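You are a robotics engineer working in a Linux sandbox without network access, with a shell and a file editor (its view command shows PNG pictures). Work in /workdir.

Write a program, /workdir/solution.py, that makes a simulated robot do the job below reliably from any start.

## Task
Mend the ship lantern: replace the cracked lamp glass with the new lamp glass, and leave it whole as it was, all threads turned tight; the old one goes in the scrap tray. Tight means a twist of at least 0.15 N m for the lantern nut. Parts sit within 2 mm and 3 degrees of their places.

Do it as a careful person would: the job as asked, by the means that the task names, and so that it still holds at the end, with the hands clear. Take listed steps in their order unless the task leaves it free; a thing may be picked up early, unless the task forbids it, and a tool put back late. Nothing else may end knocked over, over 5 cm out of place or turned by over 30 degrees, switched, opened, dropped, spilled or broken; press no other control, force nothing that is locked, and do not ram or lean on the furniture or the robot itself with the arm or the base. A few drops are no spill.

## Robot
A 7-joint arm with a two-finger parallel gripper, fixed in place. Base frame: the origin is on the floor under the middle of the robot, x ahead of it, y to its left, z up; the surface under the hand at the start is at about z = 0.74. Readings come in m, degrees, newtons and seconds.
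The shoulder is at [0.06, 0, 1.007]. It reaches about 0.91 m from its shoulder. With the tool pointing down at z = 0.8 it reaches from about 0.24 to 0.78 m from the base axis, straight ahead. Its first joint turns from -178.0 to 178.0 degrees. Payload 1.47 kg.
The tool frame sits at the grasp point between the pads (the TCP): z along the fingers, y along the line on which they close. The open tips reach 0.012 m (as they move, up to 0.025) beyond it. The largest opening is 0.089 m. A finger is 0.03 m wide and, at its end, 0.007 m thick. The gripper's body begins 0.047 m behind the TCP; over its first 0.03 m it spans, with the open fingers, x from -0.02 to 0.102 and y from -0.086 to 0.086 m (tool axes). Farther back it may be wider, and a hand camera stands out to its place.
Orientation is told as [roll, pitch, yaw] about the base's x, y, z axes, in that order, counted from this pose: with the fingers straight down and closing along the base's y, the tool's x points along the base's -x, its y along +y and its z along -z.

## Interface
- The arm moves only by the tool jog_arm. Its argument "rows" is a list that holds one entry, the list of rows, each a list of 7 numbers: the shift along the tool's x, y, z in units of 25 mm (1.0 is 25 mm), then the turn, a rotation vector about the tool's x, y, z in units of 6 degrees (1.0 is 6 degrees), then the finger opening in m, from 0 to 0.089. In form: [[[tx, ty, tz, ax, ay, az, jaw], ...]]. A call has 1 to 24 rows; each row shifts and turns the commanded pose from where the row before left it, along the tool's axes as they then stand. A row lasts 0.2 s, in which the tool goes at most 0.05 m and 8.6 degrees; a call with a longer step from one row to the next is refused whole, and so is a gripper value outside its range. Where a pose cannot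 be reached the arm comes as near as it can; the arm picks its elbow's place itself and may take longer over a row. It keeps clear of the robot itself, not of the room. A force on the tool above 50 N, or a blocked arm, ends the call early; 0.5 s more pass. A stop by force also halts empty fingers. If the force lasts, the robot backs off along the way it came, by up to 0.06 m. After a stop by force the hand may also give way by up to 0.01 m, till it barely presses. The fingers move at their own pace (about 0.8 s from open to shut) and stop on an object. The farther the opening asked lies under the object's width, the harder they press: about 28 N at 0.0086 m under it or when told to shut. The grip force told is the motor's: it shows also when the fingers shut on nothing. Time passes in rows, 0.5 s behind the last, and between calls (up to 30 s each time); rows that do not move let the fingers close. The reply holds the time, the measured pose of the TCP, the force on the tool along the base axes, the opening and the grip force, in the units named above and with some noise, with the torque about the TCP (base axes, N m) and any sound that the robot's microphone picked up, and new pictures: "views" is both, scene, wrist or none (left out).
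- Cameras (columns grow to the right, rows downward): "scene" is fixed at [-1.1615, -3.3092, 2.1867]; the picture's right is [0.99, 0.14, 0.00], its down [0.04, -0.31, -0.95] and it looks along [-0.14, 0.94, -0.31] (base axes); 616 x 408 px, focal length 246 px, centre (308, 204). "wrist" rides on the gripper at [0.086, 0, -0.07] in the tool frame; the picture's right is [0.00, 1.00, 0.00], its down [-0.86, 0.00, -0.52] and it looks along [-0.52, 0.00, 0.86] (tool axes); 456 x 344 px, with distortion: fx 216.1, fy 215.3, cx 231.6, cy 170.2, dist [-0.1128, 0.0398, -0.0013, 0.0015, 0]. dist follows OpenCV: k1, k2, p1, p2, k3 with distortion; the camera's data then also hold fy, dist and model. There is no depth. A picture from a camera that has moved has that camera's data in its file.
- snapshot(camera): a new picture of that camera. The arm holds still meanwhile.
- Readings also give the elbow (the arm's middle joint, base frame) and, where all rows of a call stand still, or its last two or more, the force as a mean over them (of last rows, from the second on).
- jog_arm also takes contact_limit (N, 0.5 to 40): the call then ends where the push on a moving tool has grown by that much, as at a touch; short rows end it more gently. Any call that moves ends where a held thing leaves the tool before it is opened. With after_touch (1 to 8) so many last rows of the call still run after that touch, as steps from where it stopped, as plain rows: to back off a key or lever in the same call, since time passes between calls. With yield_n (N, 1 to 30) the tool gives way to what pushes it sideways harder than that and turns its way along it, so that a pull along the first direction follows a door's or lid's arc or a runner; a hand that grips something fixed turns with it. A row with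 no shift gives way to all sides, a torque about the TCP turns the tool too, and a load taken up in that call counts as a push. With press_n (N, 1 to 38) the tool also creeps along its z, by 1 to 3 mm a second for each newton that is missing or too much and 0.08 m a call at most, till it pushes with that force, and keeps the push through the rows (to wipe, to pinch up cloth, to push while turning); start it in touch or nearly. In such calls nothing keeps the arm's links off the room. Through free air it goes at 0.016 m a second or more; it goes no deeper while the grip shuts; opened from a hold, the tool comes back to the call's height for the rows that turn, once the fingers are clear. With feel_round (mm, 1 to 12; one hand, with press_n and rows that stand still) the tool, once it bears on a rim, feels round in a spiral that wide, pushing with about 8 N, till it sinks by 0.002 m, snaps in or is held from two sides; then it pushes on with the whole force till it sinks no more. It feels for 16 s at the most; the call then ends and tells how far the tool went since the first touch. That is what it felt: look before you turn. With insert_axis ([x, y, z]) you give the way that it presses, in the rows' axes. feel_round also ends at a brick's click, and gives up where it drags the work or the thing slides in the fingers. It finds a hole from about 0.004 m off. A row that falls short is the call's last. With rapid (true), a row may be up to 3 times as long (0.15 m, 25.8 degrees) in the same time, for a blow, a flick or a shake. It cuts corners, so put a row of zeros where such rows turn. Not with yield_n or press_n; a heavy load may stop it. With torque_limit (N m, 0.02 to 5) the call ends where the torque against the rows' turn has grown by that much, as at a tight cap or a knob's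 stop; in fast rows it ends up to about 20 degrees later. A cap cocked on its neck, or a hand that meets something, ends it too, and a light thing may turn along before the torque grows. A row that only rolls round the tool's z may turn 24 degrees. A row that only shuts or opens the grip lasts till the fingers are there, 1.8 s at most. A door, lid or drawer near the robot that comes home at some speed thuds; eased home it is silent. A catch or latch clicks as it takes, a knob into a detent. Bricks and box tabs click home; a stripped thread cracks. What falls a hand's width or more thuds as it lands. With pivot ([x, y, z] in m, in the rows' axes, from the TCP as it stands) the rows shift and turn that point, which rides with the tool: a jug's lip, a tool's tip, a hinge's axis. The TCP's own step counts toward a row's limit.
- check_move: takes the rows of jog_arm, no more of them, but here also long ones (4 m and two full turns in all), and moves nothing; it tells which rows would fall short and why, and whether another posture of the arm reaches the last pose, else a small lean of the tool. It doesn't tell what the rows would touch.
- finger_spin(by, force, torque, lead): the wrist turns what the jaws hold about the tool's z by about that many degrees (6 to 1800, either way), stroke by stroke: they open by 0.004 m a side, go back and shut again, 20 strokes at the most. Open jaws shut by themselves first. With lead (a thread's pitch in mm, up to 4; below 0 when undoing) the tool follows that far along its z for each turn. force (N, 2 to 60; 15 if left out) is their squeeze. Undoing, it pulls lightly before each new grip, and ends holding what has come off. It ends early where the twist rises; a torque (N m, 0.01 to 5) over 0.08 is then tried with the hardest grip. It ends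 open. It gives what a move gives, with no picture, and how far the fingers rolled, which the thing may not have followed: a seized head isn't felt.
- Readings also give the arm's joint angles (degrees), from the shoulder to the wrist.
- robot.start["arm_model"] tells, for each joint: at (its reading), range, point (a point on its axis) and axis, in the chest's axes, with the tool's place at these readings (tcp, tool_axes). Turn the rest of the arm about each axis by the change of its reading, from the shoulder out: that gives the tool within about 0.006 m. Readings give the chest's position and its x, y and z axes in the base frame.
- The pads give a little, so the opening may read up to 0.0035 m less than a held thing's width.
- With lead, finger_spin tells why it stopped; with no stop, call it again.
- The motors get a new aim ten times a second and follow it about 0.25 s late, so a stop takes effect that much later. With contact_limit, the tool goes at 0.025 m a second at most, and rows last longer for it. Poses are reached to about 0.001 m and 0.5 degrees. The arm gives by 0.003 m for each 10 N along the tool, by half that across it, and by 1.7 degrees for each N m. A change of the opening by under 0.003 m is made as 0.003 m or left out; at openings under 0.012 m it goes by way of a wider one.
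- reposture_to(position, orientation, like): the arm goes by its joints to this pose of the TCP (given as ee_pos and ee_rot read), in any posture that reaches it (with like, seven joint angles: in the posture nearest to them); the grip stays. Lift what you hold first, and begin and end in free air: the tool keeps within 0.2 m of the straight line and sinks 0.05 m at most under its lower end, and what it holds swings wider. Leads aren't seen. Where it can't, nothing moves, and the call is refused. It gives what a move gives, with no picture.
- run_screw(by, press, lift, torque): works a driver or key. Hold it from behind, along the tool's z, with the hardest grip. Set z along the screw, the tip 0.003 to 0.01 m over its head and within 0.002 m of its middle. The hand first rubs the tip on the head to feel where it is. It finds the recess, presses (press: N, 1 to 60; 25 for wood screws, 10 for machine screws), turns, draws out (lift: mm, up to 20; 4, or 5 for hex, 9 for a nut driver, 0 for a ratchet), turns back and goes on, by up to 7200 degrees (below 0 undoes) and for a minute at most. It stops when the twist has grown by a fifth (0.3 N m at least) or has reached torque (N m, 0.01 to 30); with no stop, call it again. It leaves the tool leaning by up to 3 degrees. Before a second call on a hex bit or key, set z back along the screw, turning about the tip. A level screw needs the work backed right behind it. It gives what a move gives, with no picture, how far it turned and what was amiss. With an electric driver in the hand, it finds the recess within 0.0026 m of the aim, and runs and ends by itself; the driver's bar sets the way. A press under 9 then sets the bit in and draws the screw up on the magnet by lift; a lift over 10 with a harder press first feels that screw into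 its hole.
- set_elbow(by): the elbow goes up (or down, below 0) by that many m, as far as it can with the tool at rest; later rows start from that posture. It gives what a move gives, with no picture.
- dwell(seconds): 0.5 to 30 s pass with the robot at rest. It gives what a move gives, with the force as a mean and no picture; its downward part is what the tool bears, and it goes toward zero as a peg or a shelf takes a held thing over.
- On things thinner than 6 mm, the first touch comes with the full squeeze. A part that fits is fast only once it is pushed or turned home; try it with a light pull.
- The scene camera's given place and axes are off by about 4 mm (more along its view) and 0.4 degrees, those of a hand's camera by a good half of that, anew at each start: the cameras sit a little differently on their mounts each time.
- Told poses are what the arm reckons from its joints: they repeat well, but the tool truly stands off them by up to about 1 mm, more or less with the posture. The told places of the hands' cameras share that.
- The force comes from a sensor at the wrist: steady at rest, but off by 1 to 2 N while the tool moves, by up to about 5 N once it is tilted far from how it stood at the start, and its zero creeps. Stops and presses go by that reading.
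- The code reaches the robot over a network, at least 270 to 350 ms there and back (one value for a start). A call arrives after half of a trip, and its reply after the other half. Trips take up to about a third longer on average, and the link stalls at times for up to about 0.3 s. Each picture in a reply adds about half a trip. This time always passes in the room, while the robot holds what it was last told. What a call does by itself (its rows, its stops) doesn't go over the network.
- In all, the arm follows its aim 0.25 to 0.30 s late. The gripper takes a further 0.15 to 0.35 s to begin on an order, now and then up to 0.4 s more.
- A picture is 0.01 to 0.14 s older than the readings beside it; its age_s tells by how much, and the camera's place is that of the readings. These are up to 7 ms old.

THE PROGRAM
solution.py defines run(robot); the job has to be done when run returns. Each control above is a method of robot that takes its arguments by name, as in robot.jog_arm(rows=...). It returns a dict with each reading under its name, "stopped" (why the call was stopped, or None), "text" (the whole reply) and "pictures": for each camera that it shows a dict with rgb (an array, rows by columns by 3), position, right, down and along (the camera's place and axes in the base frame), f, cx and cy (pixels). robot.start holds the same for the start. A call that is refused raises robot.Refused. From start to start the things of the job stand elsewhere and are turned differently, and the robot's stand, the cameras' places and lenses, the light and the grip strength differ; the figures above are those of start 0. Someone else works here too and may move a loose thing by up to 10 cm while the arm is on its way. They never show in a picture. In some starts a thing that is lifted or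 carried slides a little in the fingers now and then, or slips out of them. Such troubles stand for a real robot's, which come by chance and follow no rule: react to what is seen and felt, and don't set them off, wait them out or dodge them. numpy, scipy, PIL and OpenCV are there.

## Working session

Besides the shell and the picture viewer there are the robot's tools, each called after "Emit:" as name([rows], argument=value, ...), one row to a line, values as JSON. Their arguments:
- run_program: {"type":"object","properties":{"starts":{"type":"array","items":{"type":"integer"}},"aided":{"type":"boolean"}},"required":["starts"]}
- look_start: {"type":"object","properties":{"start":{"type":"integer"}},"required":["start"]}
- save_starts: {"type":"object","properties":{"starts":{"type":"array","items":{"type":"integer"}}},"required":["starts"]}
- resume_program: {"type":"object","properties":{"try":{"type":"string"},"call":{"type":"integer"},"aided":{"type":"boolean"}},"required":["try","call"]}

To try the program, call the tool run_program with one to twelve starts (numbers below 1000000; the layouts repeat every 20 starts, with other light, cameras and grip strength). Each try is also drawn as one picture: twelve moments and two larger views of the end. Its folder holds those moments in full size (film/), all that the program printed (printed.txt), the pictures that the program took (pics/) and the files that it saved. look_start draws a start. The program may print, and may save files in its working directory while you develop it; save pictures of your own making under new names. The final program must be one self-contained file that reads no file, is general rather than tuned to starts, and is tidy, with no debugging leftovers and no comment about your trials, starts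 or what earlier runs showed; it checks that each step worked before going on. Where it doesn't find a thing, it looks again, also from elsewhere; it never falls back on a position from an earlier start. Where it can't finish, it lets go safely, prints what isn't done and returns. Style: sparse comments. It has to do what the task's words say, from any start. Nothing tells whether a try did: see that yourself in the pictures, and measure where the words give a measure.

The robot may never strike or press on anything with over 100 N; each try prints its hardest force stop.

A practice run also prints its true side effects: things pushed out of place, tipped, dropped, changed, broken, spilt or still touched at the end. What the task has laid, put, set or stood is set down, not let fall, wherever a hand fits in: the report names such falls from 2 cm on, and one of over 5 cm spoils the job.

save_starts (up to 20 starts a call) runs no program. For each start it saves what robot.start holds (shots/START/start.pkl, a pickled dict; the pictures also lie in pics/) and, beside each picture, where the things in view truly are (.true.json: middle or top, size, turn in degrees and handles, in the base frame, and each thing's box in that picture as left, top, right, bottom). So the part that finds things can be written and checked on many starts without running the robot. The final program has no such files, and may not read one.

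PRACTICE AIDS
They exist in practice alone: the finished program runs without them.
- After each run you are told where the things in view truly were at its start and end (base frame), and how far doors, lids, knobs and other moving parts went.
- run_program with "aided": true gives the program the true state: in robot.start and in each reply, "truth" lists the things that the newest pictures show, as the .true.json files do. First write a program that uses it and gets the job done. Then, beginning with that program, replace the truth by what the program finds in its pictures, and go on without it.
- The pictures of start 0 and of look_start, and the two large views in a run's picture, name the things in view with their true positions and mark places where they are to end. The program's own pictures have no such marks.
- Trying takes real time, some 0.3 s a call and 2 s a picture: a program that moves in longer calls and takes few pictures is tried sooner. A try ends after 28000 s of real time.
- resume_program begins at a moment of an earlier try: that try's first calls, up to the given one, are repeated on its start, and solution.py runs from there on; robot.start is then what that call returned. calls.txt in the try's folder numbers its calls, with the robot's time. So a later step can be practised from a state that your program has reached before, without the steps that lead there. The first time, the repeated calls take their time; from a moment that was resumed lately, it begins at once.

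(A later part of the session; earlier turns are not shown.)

```bash
cd /workdir; sed -n 1,520p src_task.py
```

```text
SLIDE = np.array([0.01, 0.01, 0, 0, 0, 0])
SLIDE_AND_TURN = np.array([0.01, 0.01, 0, 0, 0, 0.1])
LEAN_RANGE = (-40, 70)
STROKE = 315.0
TIGHT = 0.2


class Part:
    """A thing of the job. The fingers take it at the height grip, under its rim, with the TCP a little behind."""

    def __init__(self, name, shape, seat=None, width=0.0, opening=0.0, rim=0.0, grip=0.0, behind=0.0):
        self.name, self.shape, self.seat = name, shape, seat
        self.width, self.opening, self.rim, self.grip, self.behind = width, opening, rim, grip, behind
        self.pose = None
        self.mounted = seat is not None
        self.above_seat = 0.0
        self.astray = self.done = False

    def seated(self):
        return shifted(self.seat, UP * self.above_seat)


class Bench:
    """Knows where things are and looks for them; moves the hand between them."""

    def __init__(self, robot):
        self.hand = Hand(robot)
        picture = robot.start["pictures"]["wrist"]
        self.camera = Camera(picture, self.hand.pose)
        self.overviews = [View(self.camera, picture, self.hand.pose, self.hand.opening)]
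        self.table = 0.74
        self.lantern = Part("lantern", LANTERN)
        self.tray = Part("scrap tray", TRAY)
        self.old = Part("cracked glass", GLASS, GLASS_SEAT, 0.0555, 0.076, 0.075, 0.062, 0.009)
        self.new = Part("new glass", GLASS, GLASS_SEAT, 0.0555, 0.076, 0.075, 0.062, 0.009)
        self.new.mounted = False
        self.hood = Part("hood", HOOD, HOOD_SEAT, 0.0316, 0.052, 0.047, 0.046, 0.008)
        self.nuts = [Part("nut", NUT, seat, 0.024, 0.038, 0.014, 0.0083, 0.0207) for seat in NUT_SEATS]
        self.parts = [self.lantern, self.tray, self.old, self.new, self.hood, *self.nuts]
        self.held = self.in_hand = None

    def where(self, part):
        if part is self.held:
            return self.hand.pose @ self.in_hand
        if part.mounted:
            return None if self.lantern.pose is None else self.lantern.pose @ part.seated()
        return part.pose

    def bodies(self, *without):
        return [(p.shape, self.where(p)) for p in self.parts if p not in without and self.where(p) is not None]

    def rod_line(self):
        return heading(self.lantern.pose[:3, 0])

    def in_tray(self, point):
        return np.all(np.abs(place(inverse(self.tray.pose), point)[:2]) < TRAY_INSIDE)

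    def on_lantern(self, point):
        return np.linalg.norm((point - self.lantern.pose[:3, 3])[:2]) < LANTERN.radius

    def above_ground(self, shape, pose):
        """The gap under a body's lowest corner."""
        middle = place(pose, shape.middle)
        ground = TRAY_FLOOR if self.in_tray(middle) else BASE_TOP if self.on_lantern(middle) else 0.0
        return place(pose, shape.corners)[:, 2].min() - self.table - ground

    def look(self):
        hand = self.hand
        hand.jog(hand.jaw_rows(hand.jaw), views="wrist")
        return View(self.camera, hand.reading["pictures"]["wrist"], hand.pose, hand.opening)

    def look_round(self, point, height):
        """Two views of a place, from either side."""
        hand = self.hand
        hand.open(0.089)
        above = point * (1, 1, 0) + UP * (self.table + height)
        self.travel(downward(above, hand.bearing(above) + 180 + 100))
        first = self.look()
        hand.roll_to(100)
        return [first, self.look()]

    def survey_views(self, point):
        """Views down on the table from one place after another, starting over a point."""
        hand = self.hand
        for turn, distance in ((0, 0.56), (-22, 0.56), (22, 0.56), (0, 0.36), (-35, 0.42), (35, 0.42), (0, 0.66)):
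            bearing = hand.bearing(point) + turn
            position = hand.shoulder * (1, 1, 0) + toward(bearing) * distance + UP * (self.table + 0.33)
            hand.open(0.089)
            self.travel(downward(position, bearing + 180, 27))
            self.overviews.append(self.look())
            yield self.overviews[-1]

    def model(self, part, whole=False):
        """The shape to fit for a part, and the bodies that may hide it."""
        if part is not self.lantern:
            return part.shape, self.bodies(part)
        riders = [p for p in self.parts if p.mounted and (whole or p.shape is NUT)]
        return LANTERN.joined([(p.shape, p.seated()) for p in riders]), self.bodies(part, *riders)

    def measure(self, part, views):
        """Refine the pose of a standing part that should be where it was; returns whether it is."""
        shape, others = self.model(part)
        before = self.where(part)
        pose, share = fit(views, shape, before, SLIDE if shape in (NUT, GLASS) else SLIDE_AND_TURN, others)
        if share < 0.55 or apart(pose, before) > 0.012:
            return False
        part.pose = pose
        return True

    def on_seat(self, part, views):
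        """Whether a part is in its place on the lantern; a nut may be anywhere on its thread."""
        slack = [0.003] * 3 + [0.03 * (part.shape is not NUT)] * 2 + [0.03 * (part.shape is HOOD)]
        seat, play = self.lantern.pose @ part.seat, THREAD * (part.shape is NUT)
        pose, share = max((fit(views, part.shape, shifted(seat, UP * up), slack, self.bodies(part))
                           for up in np.arange(0, play + 0.001, 0.003)), key=lambda found: found[1])
        above = pose[2, 3] - seat[2, 3]
        if share < 0.55 or apart(pose, seat) > 0.0025 or tilt(pose) > 3 or not -0.003 < above < play + 0.003:
            return False
        part.above_seat = np.clip(above, 0, play)
        return True

    def spot(self, part, view):
        """Search one picture for a standing part; returns whether it was found."""
        shape, others = self.model(part, whole=True)
        last_yaw = 0.0 if part.pose is None else heading(part.pose[:3, 0])
        yaws = [last_yaw] if shape in (NUT, GLASS) else last_yaw + np.arange(-90, 90, 10)
        found = []
        for spot in view.blobs(shape, others, self.table):
            spot = view.match(shape, frame(spot, last_yaw), others, 30)[0][:3, 3]
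            pose, score = max((view.match(shape, frame(spot, yaw), others) for yaw in yaws), key=lambda m: m[1])
            if score > 0.4:
                pose, share = fit([view], shape, pose, SLIDE if len(yaws) == 1 else SLIDE_AND_TURN, others)
                if share > 0.55:
                    found.append((score + share - (0 if part.pose is None else 3 * apart(pose, part.pose)), pose))
        if found:
            part.pose = max(found, key=lambda item: item[0])[1]
        return bool(found)

    def find(self, *parts):
        missing = list(parts)
        for view in self.survey_views(self.first_guess() if parts[0].pose is None else parts[0].pose[:3, 3]):
            missing = [part for part in missing if not self.spot(part, view)]
            if not missing:
                return
        raise Trouble(f"the {missing[0].name} is not to be seen")

    def first_guess(self):
        view = self.overviews[0]
        spots = view.blobs(self.model(self.lantern, whole=True)[0], [], self.table)
        return spots[0] if spots else view.at_height(np.argwhere(view.table_top())[:, ::-1].mean(axis=0), self.table)

    def examine(self, part, views, near):
        """Find out how a part lies near a point; returns whether it is there."""
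        shape = part.shape
        fits = [(merit - min(60 * abs(self.above_ground(shape, pose)), 0.15), pose)
                for pose, merit in fit_any_way(views, shape, near, self.bodies(part))]
        merit, pose = max(fits, key=lambda found: found[0])
        if merit < 0.25:
            return False
        if shape is GLASS and tilt(pose) > 90:
            pose = pose @ END_OVER_END
        part.pose = pose
        return True

    def search(self, part):
        """Find a part that has gone astray: on its seat, on the lantern or anywhere on the table."""
        part.pose, part.mounted = self.where(part), False
        last, centre = part.pose[:3, 3], self.lantern.pose[:3, 3]
        if np.linalg.norm((last - centre)[:2]) < 0.09:
            views = self.look_round(centre, 0.175)
            self.measure(self.lantern, views)
            part.mounted = self.on_seat(part, views)
            if part.mounted or self.examine(part, views, place(self.lantern.pose @ part.seated(), part.shape.middle)):
                return
        tried = []
        for view in self.survey_views(last):
            for spot in sorted(view.blobs(part.shape, self.bodies(part), self.table), key=lambda s: np.linalg.norm(s - last)):
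                if all(np.linalg.norm(spot - other) > 0.03 for other in tried):
                    tried.append(spot)
                    height = 0.175 if np.linalg.norm(spot - centre) < 0.2 else 0.095 + part.shape.height
                    if self.examine(part, self.look_round(spot, height), spot + part.shape.middle):
                        return
        raise Trouble(f"the {part.name} is not to be seen")

    def obstacles(self, *without):
        """Rows of (x, y, radius, top) for upright cylinders around the things."""
        rows = []
        for shape, pose in self.bodies(self.held, *without):
            for solid in shape.solids:
                corners = place(pose, solid)
                centre, radius = cv2.minEnclosingCircle(np.float32(corners[:, :2] * 1000))
                rows.append([centre[0] / 1000, centre[1] / 1000, radius / 1000, corners[:, 2].max()])
        return np.array(rows).reshape(-1, 4)

    def shortfall(self, tool, obstacles, opening, beside, above):
        """How much higher the hand and its load have to be to clear the table and the obstacles."""
        solids = [(solid, above) for solid in fingers(opening) + GRIPPER_BODY]
        if self.held:
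            solids += [(place(self.in_hand, solid), self.may_slide() + 0.005) for solid in self.held.shape.solids]
        need = -np.inf
        for solid, gap in solids:
            corners = place(tool, solid)
            bottom = corners[:, 2].min() - gap
            need = max(need, self.table - bottom)
            footprint = cv2.convexHull(np.float32(corners[:, :2] * 1000))
            for x, y, radius, top in obstacles[obstacles[:, 3] - bottom > need]:
                if cv2.pointPolygonTest(footprint, (x * 1000, y * 1000), True) > -1000 * (radius + beside):
                    need = max(need, top - bottom)
        return need

    def may_slide(self):
        """How far the held part can slide down before it leaves the fingers."""
        return max(tip_length(self.held.width) - place(self.in_hand, UP * self.held.rim)[2], 0.004)

    def travel(self, *goals):
        """Go up, over and down to the last goal. A load stays as low as the things on the way allow."""
        hand = self.hand
        corners = [hand.aim, *goals]
        path = [pose for a, b in zip(corners, corners[1:]) for pose in hand.line(a, b, 0.01, 8.0)]
        obstacles = self.obstacles()
        levels = np.array([pose[2, 3] for pose in path])
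        heights = levels + [self.shortfall(pose, obstacles, hand.opening, 0.01, 0.012) for pose in path]
        if self.held:
            heights[[0, -1]] = np.maximum(heights, levels)[[0, -1]]
            index = np.arange(len(path))
            heights = (heights - 0.012 * np.maximum(np.abs(index - index[:, None]) - 1, 0)).max(axis=1)
        else:
            above_all = self.table + 0.16 + tip_length(hand.opening) if apart(path[0], path[-1]) > 0.07 else 0
            heights = np.maximum(levels, max(heights.max(), above_all))
        raised = [shifted(pose, UP * rise) for pose, rise in zip(path, heights - levels)]
        hand.move_along([hand.within_reach(pose) for pose in raised + path[-1:]], 0.018 if self.held else 0.036)


class Handling(Bench):
    """Picks parts up and puts them down."""

    def __init__(self, robot):
        super().__init__(robot)
        self.missed = []

    def tried_in_vain(self, tool):
        return any(apart(tool, other) < 0.02 and np.trace(tool[:3, :3].T @ other[:3, :3]) > 2.8 for other in self.missed)

    def effort(self, tool):
        """What a pose asks of the wrist."""
        return 10 * tilt(tool @ FLIP) + abs(self.hand.wrist_roll(tool))

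    def easiest(self, tools, spare=0.002):
        tools = [tool for tool in tools if self.hand.can_take(tool, spare)]
        if not tools:
            raise Trouble("it is out of reach")
        return min(tools, key=self.effort)

    def grasp(self, part, poses, turns, leans):
        """The best free tool pose, if any, that takes the part at one of these turns about its axis and leans to it."""
        hand = self.hand
        options = []
        for lean in leans:
            askew = abs(lean - np.clip(lean, *LEAN_RANGE))
            for turn in turns:
                relative = downward(UP * part.grip, turn, lean) @ frame(-UP * part.behind)
                for tool in (pose @ relative for pose in poses):
                    if tilt(tool @ FLIP) < 42 and hand.can_take(shifted(tool, UP * 0.02)):
                        slope = abs(np.degrees(np.arcsin(tool[2, 1])))
                        cost = self.effort(tool) + 30 * askew + 20 * slope + 12 * abs(lean)
                        options.append((cost + 1000 * self.tried_in_vain(tool), tool))
        obstacles = self.obstacles(part)
        for _, tool in sorted(options, key=lambda option: option[0]):
            if part.mounted:
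                return tool
            need = max(self.shortfall(tool, obstacles, opening, 0.004, 0.001) for opening in (part.opening, part.width))
            if need < 0.005:
                return shifted(tool, UP * max(need, 0))
        return None

    def usual_grasp(self, part, leans=(0, 10, 20, 30)):
        turns = (90, -90) if part.shape is HOOD else (0, 180) if part.mounted else range(0, 360, 15)
        return self.grasp(part, [self.where(part)], turns, leans)

    def take(self, part, tool, hover):
        """Go down round a part, grip it and lift it a little."""
        hand = self.hand
        hand.move(hand.within_reach(shifted(tool, UP * hover)))
        self.missed.append(tool)
        if hand.feel_down(tool, 0, 3, 0.005) > 0.002:
            raise Trouble(f"the fingers did not get round the {part.name}")
        hand.grip(part.width)
        self.missed.pop()
        self.now_held(part, self.where(part))
        hand.rise(0.022 if part.shape is HOOD else 0.016, 0.004)

    def now_held(self, part, pose):
        tool = self.hand.pose
        if part.shape is not HOOD:
            pose = pose @ frame(yaw=yaw_of(inverse(pose) @ tool))
        self.held, self.in_hand = part, inverse(tool) @ pose
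        part.mounted = False

    def let_go(self):
        part = self.held
        part.pose = self.where(part)
        self.held = None
        self.hand.open(part.opening)

    def pick_up(self, part, **limits):
        """Take a part that stands loose; it is looked at again just before the fingers go down."""
        hand = self.hand
        hand.open(part.opening)
        hover = 0.03 if part.shape is NUT else 0.04
        for _ in range(4):
            pose, tool = self.where(part), self.usual_grasp(part, **limits)
            if tool is None:
                raise Trouble(f"the fingers cannot get at the {part.name}")
            self.travel(shifted(tool, UP * hover))
            view = self.look()
            if self.measure(self.lantern if part.mounted else part, [view]):
                self.take(part, shifted(tool, self.where(part)[:3, 3] - pose[:3, 3]), hover - 0.008)
                self.check_grip(self.look())
                return
            if part.mounted or not self.spot(part, view):
                break
        raise Trouble(f"the {part.name} is not where it was")

    def check_grip(self, view):
        """Measure how the held part sits in the fingers."""
        part = self.held
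        if part.shape is HOOD:
            slide, swing = np.array([0.001, 0.005, 0.005, 0, 0, 0.05]), np.array([0.003, 0, 0, 0.1, 0.05, 0])
        else:
            slide, swing = np.array([0.005, 0.001, 0.005, 0, 0, 0]), np.array([0, 0, 0, 0, 0.1, 0])
        before, others = view.tool @ self.in_hand, self.bodies(part)
        pose, share = fit([view], part.shape, before, slide + swing, others)
        if share < 0.85:
            swings = [view.tool @ frame(pitch=angle) @ inverse(view.tool) for angle in (0, -4, 4, -9, 9)]
            fits = [fit([view], part.shape, swung @ shifted(before, -UP * drop), slide + swing, others, (8, 5, 3, 2, 2))
                    for drop in np.arange(-0.005, self.may_slide(), 0.005) for swung in swings]
            pose, share = max(fits + [(pose, share + 0.05)], key=lambda found: found[1])
        if share < 0.6:
            raise Trouble(f"the {part.name} does not sit well in the fingers")
        if tilt(inverse(before) @ pose) < (1.5 if part.shape is HOOD else 2):
            pose[:3, :3] = before[:3, :3]
            pose, _ = fit([view], part.shape, pose, slide, others, (3, 2, 2))
        self.in_hand = inverse(view.tool) @ pose

    def tool_for(self, pose):
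        return pose @ inverse(self.in_hand)

    def resting_tool(self, spot):
        """The tool's pose when the held part rests on a spot, as upright as the hand can bring it."""
        shape, up = self.held.shape, self.in_hand[:3, 2]
        lean = np.degrees(np.arctan2(up[0], -up[2]))
        tool = downward((0, 0, 0), self.hand.bearing(spot) + 180, np.clip(lean, *LEAN_RANGE))
        corners = np.concatenate([place(self.in_hand, shape.corners), *fingers(self.held.width), *GRIPPER_BODY])
        middle = place(tool @ self.in_hand, shape.middle)
        return shifted(tool, spot - (middle[0], middle[1], place(tool, corners)[:, 2].min()))

    def doorway(self, part):
        """A point beside the lantern by which a part comes and goes; the glass passes between the rods."""
        lantern = self.lantern.pose
        if part.shape is not GLASS:
            return place(lantern, part.seat[:3, 3] * (1.7, 0, 0))
        return lantern[:3, 3] + lantern[:3, 1] * 0.125 * np.sign(lantern[:3, 1] @ (self.hand.shoulder - lantern[:3, 3]))

    def by_doorway(self, tool):
        """The waypoint for a tool pose whose load is over the lantern."""
        middle = place(tool @ self.in_hand, self.held.shape.middle)
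        if not self.on_lantern(middle):
            return []
        return [self.hand.within_reach(shifted(tool, (self.doorway(self.held) - middle) * (1, 1, 0)))]

    def free_spot(self, part):
        """A clear place on the table for the held part, off the ways along which others will be carried."""
        hand = self.hand
        others = [p for p in self.parts[1:] if p is not part and not p.mounted]
        ways = [(self.doorway(self.old), p.pose[:3, 3], GLASS.radius) if p is self.tray
                else (self.doorway(p), p.pose[:3, 3], p.shape.radius) for p in others]
        options = []
        for distance in np.arange(0.18, 0.38, 0.02):
            for angle in range(0, 360, 6):
                spot = self.lantern.pose[:3, 3] + toward(angle) * distance
                reach = np.linalg.norm((spot - hand.shoulder)[:2])
                room = min(np.linalg.norm((pose[:3, 3] - spot)[:2]) - shape.radius - shape.height / 2
                           for shape, pose in self.bodies(part))
                if 0.38 < reach < 0.66 and room > part.shape.radius + 0.04:
                    gaps = [off_line(spot, a, b) - radius - part.shape.radius for a, b, radius in ways]
                    gaps += [off_line(p.pose[:3, 3], self.doorway(part), spot) - p.shape.radius - part.shape.radius
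                             for p in others]
                    crowding = np.maximum(0.05 - np.array(gaps), 0).sum()
                    options.append((np.linalg.norm((spot - self.doorway(part))[:2]) + 0.3 * reach + 4 * crowding, spot))
        obstacles = self.obstacles()
        for _, spot in sorted(options, key=lambda option: option[0]):
            tool = self.resting_tool(spot)
            ring = spot + np.array([toward(a) * r for a in range(0, 360, 30) for r in (0.02, 0.08)])
            on_table = np.max([sample(v.maps["table"] * v.clear, v.project(ring)) for v in self.overviews], axis=0)
            if (on_table.min() > 0.5 and hand.can_take(shifted(tool, UP * 0.05), 0.02) and not self.tried_in_vain(tool)
                    and self.shortfall(tool, obstacles, part.opening, 0.015, 0) < self.may_slide() + 0.025):
                return spot
        raise Trouble(f"there is no room for the {part.name}")

    def carry_over(self, spot):
        self.travel(*self.by_doorway(self.hand.aim), shifted(self.resting_tool(spot), UP * (self.may_slide() + 0.006)))

    def set_down(self, spot):
        """Lower the held part by feel onto a spot below it and let it go."""
        hand, part = self.hand, self.held
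        tool = self.resting_tool(spot)
        self.missed.append(tool)
        left = hand.feel_down(tool, 0.008)
        if not -0.007 < left < self.may_slide() + 0.003:
            raise Trouble(f"the {part.name} did not come to rest")
        self.missed.pop()
        self.let_go()
        part.pose = frame(part.pose[:3, 3] * (1, 1, 0) + UP * spot[2], heading(part.pose[:3, 0]))
        hand.rise(0.035)

    def park(self, part):
        spot = self.free_spot(part)
        self.carry_over(spot)
        self.set_down(spot)

    def retrieve(self, part):
        """Find a part that has gone astray and, unless it stands well, stand it up on a free spot."""
        self.search(part)
        if part.mounted or self.stands_well(part):
            part.astray = False
            return
        poses = [part.pose, part.pose @ END_OVER_END] if part.shape is GLASS else [part.pose]
        poses = [pose @ frame(yaw=heading(pose[2, :3])) for pose in poses]
        tool = self.grasp(part, poses, range(0, 360, 15), range(-100, 181, 10))
        if tool is None and part is self.old and self.in_tray(place(part.pose, GLASS.middle)):
            part.astray, part.done = False, True
            return
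        if tool is None:
            raise Trouble(f"the fingers cannot get at the {part.name}")
        part.pose = min(poses, key=lambda pose: np.linalg.norm(place(pose, UP * part.grip) - tool[:3, 3]))
        self.hand.open(part.opening)
        hover = place(part.pose, part.shape.corners)[:, 2].max() + 0.04 - tool[2, 3]
        self.travel(shifted(tool, UP * hover))
        self.take(part, tool, hover)
        self.park(part)

    def stands_well(self, part):
        gap = self.above_ground(part.shape, part.pose)
        if tilt(part.pose) > 8 or abs(gap) > 0.002 or self.on_lantern(part.pose[:3, 3]):
            return False
        level = frame(part.pose[:3, 3], heading(part.pose[:3, 0]))
        part.pose = shifted(level, -UP * self.above_ground(part.shape, level))
        return self.usual_grasp(part) is not None


class Repair(Handling):
    """The steps of the job."""

    def __init__(self, robot):
        super().__init__(robot)
        self.stuck_at = None

    def survey(self, lantern):
        self.hand.unwind()
        self.find(lantern, self.tray, self.new)
        self.nuts.sort(key=lambda nut: np.linalg.norm(self.where(nut)[:3, 3] - self.hand.shoulder))
        self.calibrate()
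        lantern.done = True

    def calibrate(self):
        """Find the camera's error from views all round the near nut, and the table's height by touch."""
        hand, nut = self.hand, self.nuts[0]
        above = self.where(nut)[:3, 3] + UP * 0.075
        self.travel(downward(above, hand.bearing(above) + 180 + 135))
        views = []
        for roll in (-135, -45, 45, 135):
            hand.roll_to(roll)
            views.append(self.look())
        shape, others = self.model(self.lantern, whole=True)
        camera_slack = [0.003, 0.003, 0.005] + [0.005] * 3
        fits = []
        for error in (0, -0.006, 0.006):
            self.camera.error = np.array([0, 0, error, 0, 0, 0])
            fits.append((*fit(views, shape, self.lantern.pose, SLIDE_AND_TURN + (0, 0, 0.002, 0, 0, 0), others,
                              (10, 6, 4, 3, 2, 2), camera_slack), self.camera.error))
        pose, share, self.camera.error = max(fits, key=lambda found: found[1])
        if share < 0.55:
            raise Trouble("the lantern could not be measured")
        self.lantern.pose = pose
        left = self.touch(self.where(nut)[:3, 3] + UP * NUT.height)
        if abs(left) > 0.008:
            raise Trouble("the nut was not felt")
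        self.table = pose[2, 3] + left
        self.lantern.pose, _ = fit(views, shape, shifted(pose, UP * left), SLIDE_AND_TURN, others,
                                   camera_slack=camera_slack)
        for part in (self.tray, self.new):
            part.pose[2, 3] = self.table
            self.spot(part, self.overviews[-1])

    def touch(self, point):
        """Feel for a point from above with shut fingers; returns how much higher it is than thought."""
        hand = self.hand
        hand.open(0.0)
        tool = downward(point + UP * tip_length(0.0), yaw_of(hand.aim))
        hand.move(hand.within_reach(shifted(tool, UP * 0.011)))
        left = hand.feel_down(tool, 0.009)
        hand.rise(0.03)
        return left

    def sight_lantern(self, both_sides=False):
        """Measure the lantern with an empty hand from close above, searching for it if it was moved."""
        hand = self.hand
        for _ in range(3):
            above = self.lantern.pose[:3, 3] + UP * 0.175
            hand.open(0.089)
            self.travel(self.easiest([hand.within_reach(downward(above, self.rod_line() + turn)) for turn in (90, -90)], 0))
            views = [self.look()]
            if self.measure(self.lantern, views):
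                if both_sides:
                    hand.roll_to(np.clip(wrapped(hand.wrist_roll(hand.aim) + 180), -150, 150))
                    views.append(self.look())
                    self.measure(self.lantern, views)
                return views
            self.find(self.lantern)
```

```bash
cd /workdir; sed -n 520,800p src_task.py; cat src_dev.py sc_tip.py build.sh
```

```text
            self.find(self.lantern)
        raise Trouble("the lantern could not be measured")

    def on_nut(self, nut, yaw):
        return downward(self.where(nut)[:3, 3] + UP * 0.0305, yaw)

    def straddle(self, nut, roll):
        hand = self.hand
        self.sight_lantern()
        hand.open(nut.opening)
        tool = self.on_nut(nut, hand.bearing(self.where(nut)[:3, 3]) + 180 - roll)
        if not hand.can_take(tool, 0.001):
            raise Trouble("the nut is out of reach")
        self.travel(shifted(tool, UP * 0.022))
        if not self.measure(self.lantern, [self.look()]):
            raise Trouble("the lantern is not where it was")
        tool = self.on_nut(nut, yaw_of(tool))
        hand.move(hand.within_reach(shifted(tool, UP * 0.016)))
        if hand.feel_down(tool, 0, 4, 0.004) > 0.002:
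            raise Trouble("the fingers did not get round the nut")

    def stroke(self, nut, angle, squeeze):
        """Grip the nut and turn it, clockwise from above for a positive angle."""
        hand = self.hand
        hand.jog(hand.jaw_rows(nut.width - squeeze) + hand.roll_rows(angle, PITCH * angle / 360))
        if abs(hand.opening - nut.width) > 0.003:
            raise Trouble("the nut is not between the fingers")
        nut.above_seat = np.clip(nut.above_seat - PITCH * angle / 360, 0, THREAD)

    def swing_back(self, angle):
        self.hand.jog(self.hand.jaw_rows(0.035) + self.hand.roll_rows(angle))

    def unscrew(self, nut):
        hand = self.hand
        self.straddle(nut, STROKE / 2)
        empty = hand.rest()
        for count in range(14):
            nearly_off = nut.above_seat + PITCH * STROKE / 360 >= THREAD
            self.stroke(nut, -STROKE, 0.011 if count == 0 or nearly_off else 0.006)
            if nearly_off:
                hand.rise(0.003, 0.0015)
                if (empty - hand.rest())[2] < 2.0:
                    hand.holds = nut.width
                    self.now_held(nut, shifted(self.where(nut), UP * 0.003))
                    return
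                hand.rise(-0.003 - PITCH * STROKE / 360)
            self.swing_back(STROKE)
        raise Trouble("the nut does not come off")

    def put_aside(self, part):
        self.park(part)
        if not self.measure(part, [self.look()]):
            raise Trouble(f"the {part.name} is not where it was put")

    def remove_nut(self, nut):
        self.unscrew(nut)
        self.hand.rise(0.013, 0.004)
        self.check_grip(self.look())
        self.put_aside(nut)

    def remove_hood(self, hood):
        self.sight_lantern(both_sides=True)
        self.pick_up(hood, leans=(0,))
        self.put_aside(hood)

    def tray_spot(self):
        centre = self.tray.pose[:3, 3]
        return centre - toward(self.hand.bearing(centre)) * 0.01 + UP * TRAY_FLOOR

    def scrap(self, glass):
        hand = self.hand
        self.find(self.tray)
        above = self.tray_spot() + UP * (glass.grip + 0.04)
        leans = [lean for lean in range(0, 41, 5)
                 if hand.can_take(downward(above, hand.bearing(above) + 180, lean) @ frame(-UP * glass.behind), 0.01)]
        if not leans:
            raise Trouble("the tray is out of reach")
        if glass.mounted:
            self.sight_lantern()
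        self.pick_up(glass, leans=leans[:3])
        self.carry_over(self.tray_spot())
        if not self.measure(self.tray, [self.look()]):
            raise Trouble("the tray is not where it was")
        self.set_down(self.tray_spot())
        if not (self.measure(glass, [self.look()]) and self.in_tray(glass.pose[:3, 3])):
            raise Trouble("the cracked glass is not in the tray")
        glass.done = True

    def insert(self, hover, entry):
        """Carry the held part to the lantern and lower it onto its seat, which it enters at a height of entry."""
        hand, part = self.hand, self.held
        turns = np.array([-60, 60]) + (0 if part.seat[0, 3] > 0 else 180) if part.shape is NUT else (0, 180)
        seat = inverse(self.lantern.pose) @ self.easiest(
            [self.tool_for(self.lantern.pose @ part.seated() @ frame(yaw=turn)) for turn in turns]) @ self.in_hand
        above = shifted(self.tool_for(self.lantern.pose @ seat), UP * hover)
        self.travel(*self.by_doorway(above), above)
        self.check_lantern_and_grip()
        grid = np.array([(x, y, 0) for x in range(-10, 11) for y in range(-10, 11)]) * 0.0003
        near = np.exp(-0.5 * (np.linalg.norm(grid - grid[:, None], axis=2) / 0.0007) ** 2)
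        chance = np.exp(-0.5 * (np.linalg.norm(grid, axis=1) / 0.0009) ** 2)
        for count in range(1, 7 if part.shape is HOOD else 13):
            nominal = self.tool_for(self.lantern.pose @ seat)
            tool = shifted(nominal, grid[np.argmax(near @ chance)])
            if not hand.can_take(shifted(tool, UP * entry), 0):
                raise Trouble("the lantern is out of reach")
            hand.move(hand.within_reach(shifted(tool, UP * (hand.aim[2, 3] - tool[2, 3]))))
            hand.move(shifted(tool, UP * (entry + 0.003)), 0.008)
            left = hand.feel_down(tool, 0.002, 3.0)
            if 0.002 < left < entry:
                left = hand.feel_down(tool, 0.001, 8.0)
            if left < 0.4 * entry:
                self.let_go()
                part.mounted = True
                return
            missed = (hand.pose[:3, 3] - nominal[:3, 3]) * (1, 1, 0)
            chance *= 1 - 0.9 * near[np.linalg.norm(grid - missed, axis=1).argmin()]
            hand.rise(entry + 0.005 - min(left, entry), 0.004)
            if count % (2 if part.shape is HOOD else 3) == 0:
                hand.move(hand.within_reach(shifted(tool, UP * hover)), 0.008)
                self.check_lantern_and_grip()
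        raise Trouble(f"the {part.name} does not go into its place")

    def check_lantern_and_grip(self):
        view = self.look()
        self.check_grip(view)
        if not self.measure(self.lantern, [view]):
            raise Trouble("the lantern is not where it was")

    def fit_glass(self, glass):
        if not glass.mounted:
            self.sight_lantern(both_sides=True)
            self.pick_up(glass)
            self.insert(0.036, 0.006)
            self.hand.rise(0.05)
        if not self.on_seat(glass, self.sight_lantern(both_sides=True)):
            raise Trouble("the new glass is not on its seat")
        glass.done = True

    def fit_hood(self, hood):
        if not hood.mounted:
            self.pick_up(hood)
            self.insert(0.039, 0.019)
            self.hand.rise(0.035)
        if abs(self.touch(self.where(hood)[:3, 3] + UP * HOOD.height)) > 0.002:
            self.new.done = False
            self.pick_up(hood, leans=(0,))
            raise Trouble("the hood is not down on its seat")
        hood.done = True

    def fit_nut(self, nut):
        hand = self.hand
        if nut.mounted:
            self.straddle(nut, -STROKE / 2)
        else:
            self.sight_lantern(both_sides=True)
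            self.pick_up(nut)
            self.insert(0.028, 0.008)
            hand.move(self.on_nut(nut, yaw_of(hand.aim)), 0.004)
            hand.roll_to(-STROKE / 2)
        while nut.above_seat > PITCH:
            self.stroke(nut, STROKE, 0.006)
            self.swing_back(-STROKE)
        nut.above_seat = 0.0
        self.tighten(nut)
        hand.rise(0.03)
        nut.done = True

    def tighten(self, nut):
        hand = self.hand
        for _ in range(8):
            hand.move(self.on_nut(nut, yaw_of(hand.aim)))
            hand.roll_to(-STROKE / 2)
            zero = hand.twist
            hand.jog(hand.jaw_rows(0.0))
            while hand.wrist_roll(hand.aim) < STROKE / 2 - 50:
                angle = min(200, STROKE / 2 - 40 - hand.wrist_roll(hand.aim))
                if not hand.jog(hand.roll_rows(angle, 0, 9), torque_limit=0.1):
                    continue
                hand.aim = hand.pose
                twists = []
                for count in range(10):
                    hand.jog(hand.roll_rows(3, 0, 1.5))
                    twists.append(hand.twist - zero)
                    if twists[-1] > 0.27 or (count >= 3 and max(twists) < 0.07):
                        break
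                if max(twists) > TIGHT:
                    hand.open(nut.opening)
                    return
            hand.open(nut.opening)
        raise Trouble("the nut did not get tight")

    def inspect(self):
        views = self.sight_lantern(both_sides=True)
        for part in (self.hood, *self.nuts):
            if not self.on_seat(part, views) or part.above_seat > 0.002:
                print(f"not confirmed: that the {part.name} sits in its place")
        next(self.survey_views(self.lantern.pose[:3, 3]))

    def get_clear(self, part):
        hand = self.hand
        if not self.held:
            hand.open(min(max(hand.opening + 0.014, part.opening), 0.089))
        hand.rise(0.02 if self.held else 0.04)
        self.stuck_at = None

    def next_step(self):
        """The step that is due, with the part that it is about."""
        if self.stuck_at:
            return self.get_clear, self.stuck_at
        if self.held:
            return self.park, self.held
        if not self.lantern.done:
            return self.survey, self.lantern
        steps = [(self.retrieve, part) for part in self.parts if part.astray]
        if not self.old.done:
            steps += [(self.remove_nut, nut) for nut in self.nuts if nut.mounted]
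            steps += [(self.remove_hood, self.hood)] * self.hood.mounted + [(self.scrap, self.old)]
        fittings = [(self.fit_glass, self.new), (self.fit_hood, self.hood)] + [(self.fit_nut, nut) for nut in self.nuts]
        steps += [(step, part) for step, part in fittings if not part.done]
        return steps[0] if steps else None

    def note(self, part, trouble):
        """After a trouble the hand gets clear, and the part is looked for before the job goes on."""
        if self.held and isinstance(trouble, Slipped):
            self.held.pose, self.held = self.where(self.held), None
        self.stuck_at, part.astray = part, part is not self.lantern

    def work(self):
        troubles = []
        for _ in range(60):
            due = self.next_step()
            if not due:
                return self.inspect()
            step, part = due
            try:
                step(part)
            except Trouble as trouble:
                self.note(part, trouble)
                troubles.append(str(trouble))
                if troubles.count(str(trouble)) > (8 if isinstance(trouble, Slipped) else 3):
                    raise
                print(f"{trouble}; trying again")
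        raise Trouble("too much went wrong")

    def give_up(self):
        """Put down what is held and take the hand away."""
        hand = self.hand
        with suppress(Trouble):
            if self.held:
                self.park(self.held)
        with suppress(Trouble):
            if self.held and hand.holds:
                hand.feel_down(shifted(hand.aim, UP * (self.table - hand.aim[2, 3])), 0)
        with suppress(Trouble):
            hand.open(min(hand.opening + 0.014, 0.089))
            hand.rise(0.06)

    def left_undone(self):
        tasks = [(self.old, "the cracked glass is not in the tray"), (self.new, "the new glass is not fitted"),
                 (self.hood, "the hood is not refitted"), *((nut, "a nut is not tightened") for nut in self.nuts)]
        return [text for part, text in tasks if not part.done]


def run(robot):
    repair = Repair(robot)
    try:
        repair.work()
    except Trouble as trouble:
        repair.give_up()
        print(f"stopped because {trouble}. Not done: {'; '.join(repair.left_undone()) or 'the last check'}")


# ---------------- development wrapper ----------------
import pickle, sys, traceback
LOG = []
def _caller():
    names = []; f = sys._getframe(2)
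    while f:
        n = f.f_code.co_name
        if n not in ('jog', 'follow', '<genexpr>', '<listcomp>', 'attempt', 'run', 'call', 'wrapped_method', 'look', '<module>', 'fit', 'move_along', 'work', '_work', '_examine', '_touch', '_check_grip', 'move') and f.f_globals is globals(): names.append(n)
        f = f.f_back
    return '<'.join(names[:3])
def _p(T): return '(%.4f %.4f %.4f y%.1f t%.1f)' % (*T[:3, 3], heading(T[:3, 0]), tilt(T))
class Spy:
    def __init__(s, robot):
        s.robot = robot; s.start = robot.start; s.Refused = robot.Refused; s.n = 0; s.last = robot.start; s.seen = {}
        LOG.append(dict(tag='start', pics={'wrist': robot.start['pictures']['wrist']}, w=robot.start['grip_width'], pos=robot.start['ee_pos'], rot=robot.start['ee_rot'], truth=robot.start.get('truth')))
        s.truth(robot.start)
    def truth(s, r):
        out = []
        for t in r.get('truth') or []:
            c = t.get('centre') or t.get('top'); key = (t['name'], tuple(c), t['yaw'] if 'nut' not in t['name'] else 0, t.get('tilt'))
            if key not in s.seen: s.seen[key] = 1; out.append('%s%s y%d t%s' % (t['name'].replace('lantern ', '').replace(' lamp glass', ''), c, t['yaw'], t.get('tilt')))
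        if out: print('     TRUE', '; '.join(out))
    def __getattr__(s, name):
        def call(**k):
            dropped = name == 'jog_arm' and _maybe_drop(s, k)
            r = getattr(s.robot, name)(**k); s.n += 1; who = _caller()
            if dropped and not r['stopped']: r['stopped'] = 'emulated drop'
            if 'left the tool' in (r['stopped'] or '') and not dropped: print('REAL SLIP', JOB[0].held and JOB[0].held.name, 'call', s.n)
            if k.get('views') == 'wrist':
                s.last = r
                LOG.append(dict(tag=who, n=s.n, pics=r['pictures'], w=r['grip_width'], pos=r['ee_pos'], rot=r['ee_rot'], truth=r.get('truth')))
                print('%d PIC %d %s %s w%.4f F%s %s' % (s.n, len(LOG) - 1, who, r['ee_pos'], r['grip_width'], r['force'], r['stopped'] or '')); s.truth(r)
            else:
                s.last = r; j = r['joint angles']
                extra = [l for l in r['text'].split('\n') if l.split(':')[0] not in ('time','ee_pos','ee_rot','force','mean force','moment','grip_width','finger_force','joint angles','elbow','chest position','chest axes') and not l.startswith(('joints allow', 'stopped in row'))]
                st = r['stopped'] or ''
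                if 'as much as was asked' in st: st = 'TOUCH'
                if 'torque grew' in st: st = 'TORQUE'
                print('%d %.0fs %s %s %s F%s Mz%.2f w%.4f/%.0f J%s %s %s' % (s.n, r['time'], who, r['ee_pos'], r['ee_rot'], r['force'], r['moment'][2], r['grip_width'], r['finger_force'], [round(a) for a in j], st, extra or ''))
            return r
        return call
_fit = fit
def fit(views, shape, pose, *a, **k):
    p, share = _fit(views, shape, pose, *a, **k)
    d = (p[:3, 3] - pose[:3, 3]) * 1000
    if a[2:] in (((8, 5, 3, 2, 2),), ((8, 6, 4, 3, 2, 2),)): return p, share
    print('     fit %s n%d r%.0f %s d(%.1f %.1f %.1f) share %.2f' % (_caller(), len(views), shape.radius * 1000, _p(p), *d, share), np.round(np.r_[views[0].camera.error[:3] * 1000, np.degrees(views[0].camera.error[3:])], 2) if k.get('camera_slack') else '')
    if LOG: LOG[-1].setdefault('fits', []).append((shape.solids, p, views[0].camera.error.copy()))
    return p, share
UNDO = False
_grip = Repair.check_grip
def _check_grip(self, view):
    before = self.in_hand; _grip(self, view); d = inverse(before) @ self.in_hand
    print('     inhand', np.round(self.in_hand[:3, 3] * 1000, 1), 'tilt %.1f' % tilt(self.in_hand @ FLIP))
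    if np.linalg.norm(d[:3, 3]) > 0.0025 or tilt(d) > 2: print('SLID', self.held.name, 'call', self.hand.robot.n, np.round(d[:3, 3] * 1000, 1), round(tilt(d), 1))
Repair.check_grip = _check_grip

JOB = []; DROPS = []
DROP_RATE, MAX_DROPS = 0.0, 4
RNG = np.random.default_rng()
def _maybe_drop(spy, k):
    job = JOB[0]; rows = k['rows'][0]
    if not (job.held and job.hand.holds) or len(k) > 2 or len(rows) < 4 or len(DROPS) >= MAX_DROPS or job.held.astray: return False
    hits = np.flatnonzero(RNG.random(len(rows)) < DROP_RATE)
    if not len(hits): return False
    n = min(hits[0], 18); rows = [list(r) for r in (rows + [[0] * 6 + rows[-1][6:]] * 6)[:n + 6]]
    for r in rows[n:n + 3]: r[6] = job.held.width + 0.006
    rows[-1][:6] = [0] * 6
    k['rows'] = [rows]; DROPS.append(1); print('DROP', job.held.name, 'call', spy.n + 1)
    return True
_ex = Bench.examine
def _examine(self, part, views, near):
    ok = _ex(self, part, views, near); key = part.name.split()[0]
    if ok: LOG[-1].setdefault('fits', []).append((part.shape.solids, part.pose, self.camera.error.copy())); LOG[-2].setdefault('fits', []).append(LOG[-1]['fits'][-1])
    LOG[-1]['examine'] = dict(name=part.name, near=near, error=self.camera.error.copy(), table=self.table, state=[(p.pose, p.mounted, p.above_seat) for p in self.parts], me=self.parts.index(part))
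    mid = place(part.pose, part.shape.middle) if ok else near
    true = [t for l in LOG[-2:] for t in l.get('truth') or [] if key in t['name']]
    t = min(true, key=lambda t: np.linalg.norm(np.array(t['centre']) - mid), default=None)
    print('EXAM pic', len(LOG) - 1, part.name, (np.round(mid, 3), round(tilt(part.pose))) if ok else 'no', 'true', t and (t['centre'], t.get('tilt')))
    return ok
Bench.examine = _examine
_tc = Repair.touch
def _touch(self, point):
    left = _tc(self, point); print('     touch %.1f' % (left * 1000)); return left
Repair.touch = _touch
_wk = Repair.work
def _work(self):
    JOB.append(self)
    if SCENARIO: return SCENARIO(self)
    _wk(self)
    print('JOB DONE at', self.hand.reading['time'])
Repair.work = _work
SCENARIO = None
_run = run
def run(robot):
    out = sys.stdout; sys.stdout = open('log.txt', 'w')
    try:
        _run(Spy(robot))
    except Exception:
        traceback.print_exc(file=sys.stdout)
    finally:
        sys.stdout.close(); sys.stdout = out
        pickle.dump(LOG, open('log.pkl', 'wb'))
        for l in open('log.txt'):
            if l.strip() and not l[0].isdigit() and not l.startswith('     '): print(l.rstrip()[:150])

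def _settle(job, part):
    job.stuck_at = None; part.astray = True; fails = 0
    for _ in range(9):
        if not (part.astray or job.held or job.stuck_at): break
        step, p = job.next_step()
        try: step(p)
        except Trouble as t:
            print('  trouble', t, 'call', job.hand.robot.n); job.note(p, t); fails += 1
            if fails > 2: break
    print('  SETTLED' if not part.astray else '  FAILED', part.name, job.hand.reading['time'])
    if part.astray: raise Trouble('scenario')
def _tip(job, part, flip=False):
    hand = job.hand
    for rounds in range(2 if flip else 1):
        if rounds == 0: job.pick_up(part, leans=(-30,) if part.shape is not NUT else (-20,))
        else:
            job.search(part); c = place(part.pose, UP * part.grip)
            if abs(tilt(part.pose) - 90) > 20: return
            fake = part.pose @ frame(UP * 2 * part.grip, pitch=180); fake = fake @ frame(yaw=heading(fake[2, :3])); part.pose = fake
            tool = job.grasp(part, [fake], range(0, 360, 15), range(-100, 181, 10)); hand.open(part.opening)
            job.travel(shifted(tool, UP * 0.04)); job.take(part, tool, 0.04); job.park(part); return
        spot = job.free_spot(part); yaw = hand.bearing(spot) + 180 + RNG.uniform(-110, 110)
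        tool = downward((0, 0, 0), yaw, 60)
        corners = np.concatenate([place(job.in_hand, part.shape.corners), *fingers(part.width), *GRIPPER_BODY])
        tool = shifted(tool, spot - (0, 0, place(tool, corners)[:, 2].min()))
        tool = shifted(tool, UP * max(0, job.shortfall(tool, job.obstacles(), part.opening, 0.01, 0.002) - job.may_slide() - 0.005))
        print('TIP', part.name, 'flip' * flip, 'call', hand.robot.n)
        job.travel(shifted(tool, UP * 0.035)); hand.feel_down(tool, 0); job.let_go(); hand.rise(0.06)
def SCENARIO(job):
    job.survey(job.lantern); kind = RNG.choice(KINDS)
    if kind == 'glass':
        for _ in range(4): _tip(job, job.new); _settle(job, job.new)
    if kind == 'nut':
        job.remove_nut(job.nuts[0])
        for flip in (False, True, False): _tip(job, job.nuts[0], flip); _settle(job, job.nuts[0])
    if kind == 'hood':
        job.remove_nut(job.nuts[0]); job.remove_nut(job.nuts[1]); job.remove_hood(job.hood)
        for _ in range(2): _tip(job, job.hood); _settle(job, job.hood)
KINDS = ['glass', 'glass', 'nut', 'nut', 'hood']
#!/bin/bash
# build.sh [dev [extra.py]]
cd /workdir
cat src_head.py src_shapes.py src_vision.py src_hand.py src_task.py > lib.py
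cp lib.py solution.py
[ "$1" = dev ] && cat src_dev.py $2 >> solution.py
python3 -c "import ast;ast.parse(open('solution.py').read())"
```

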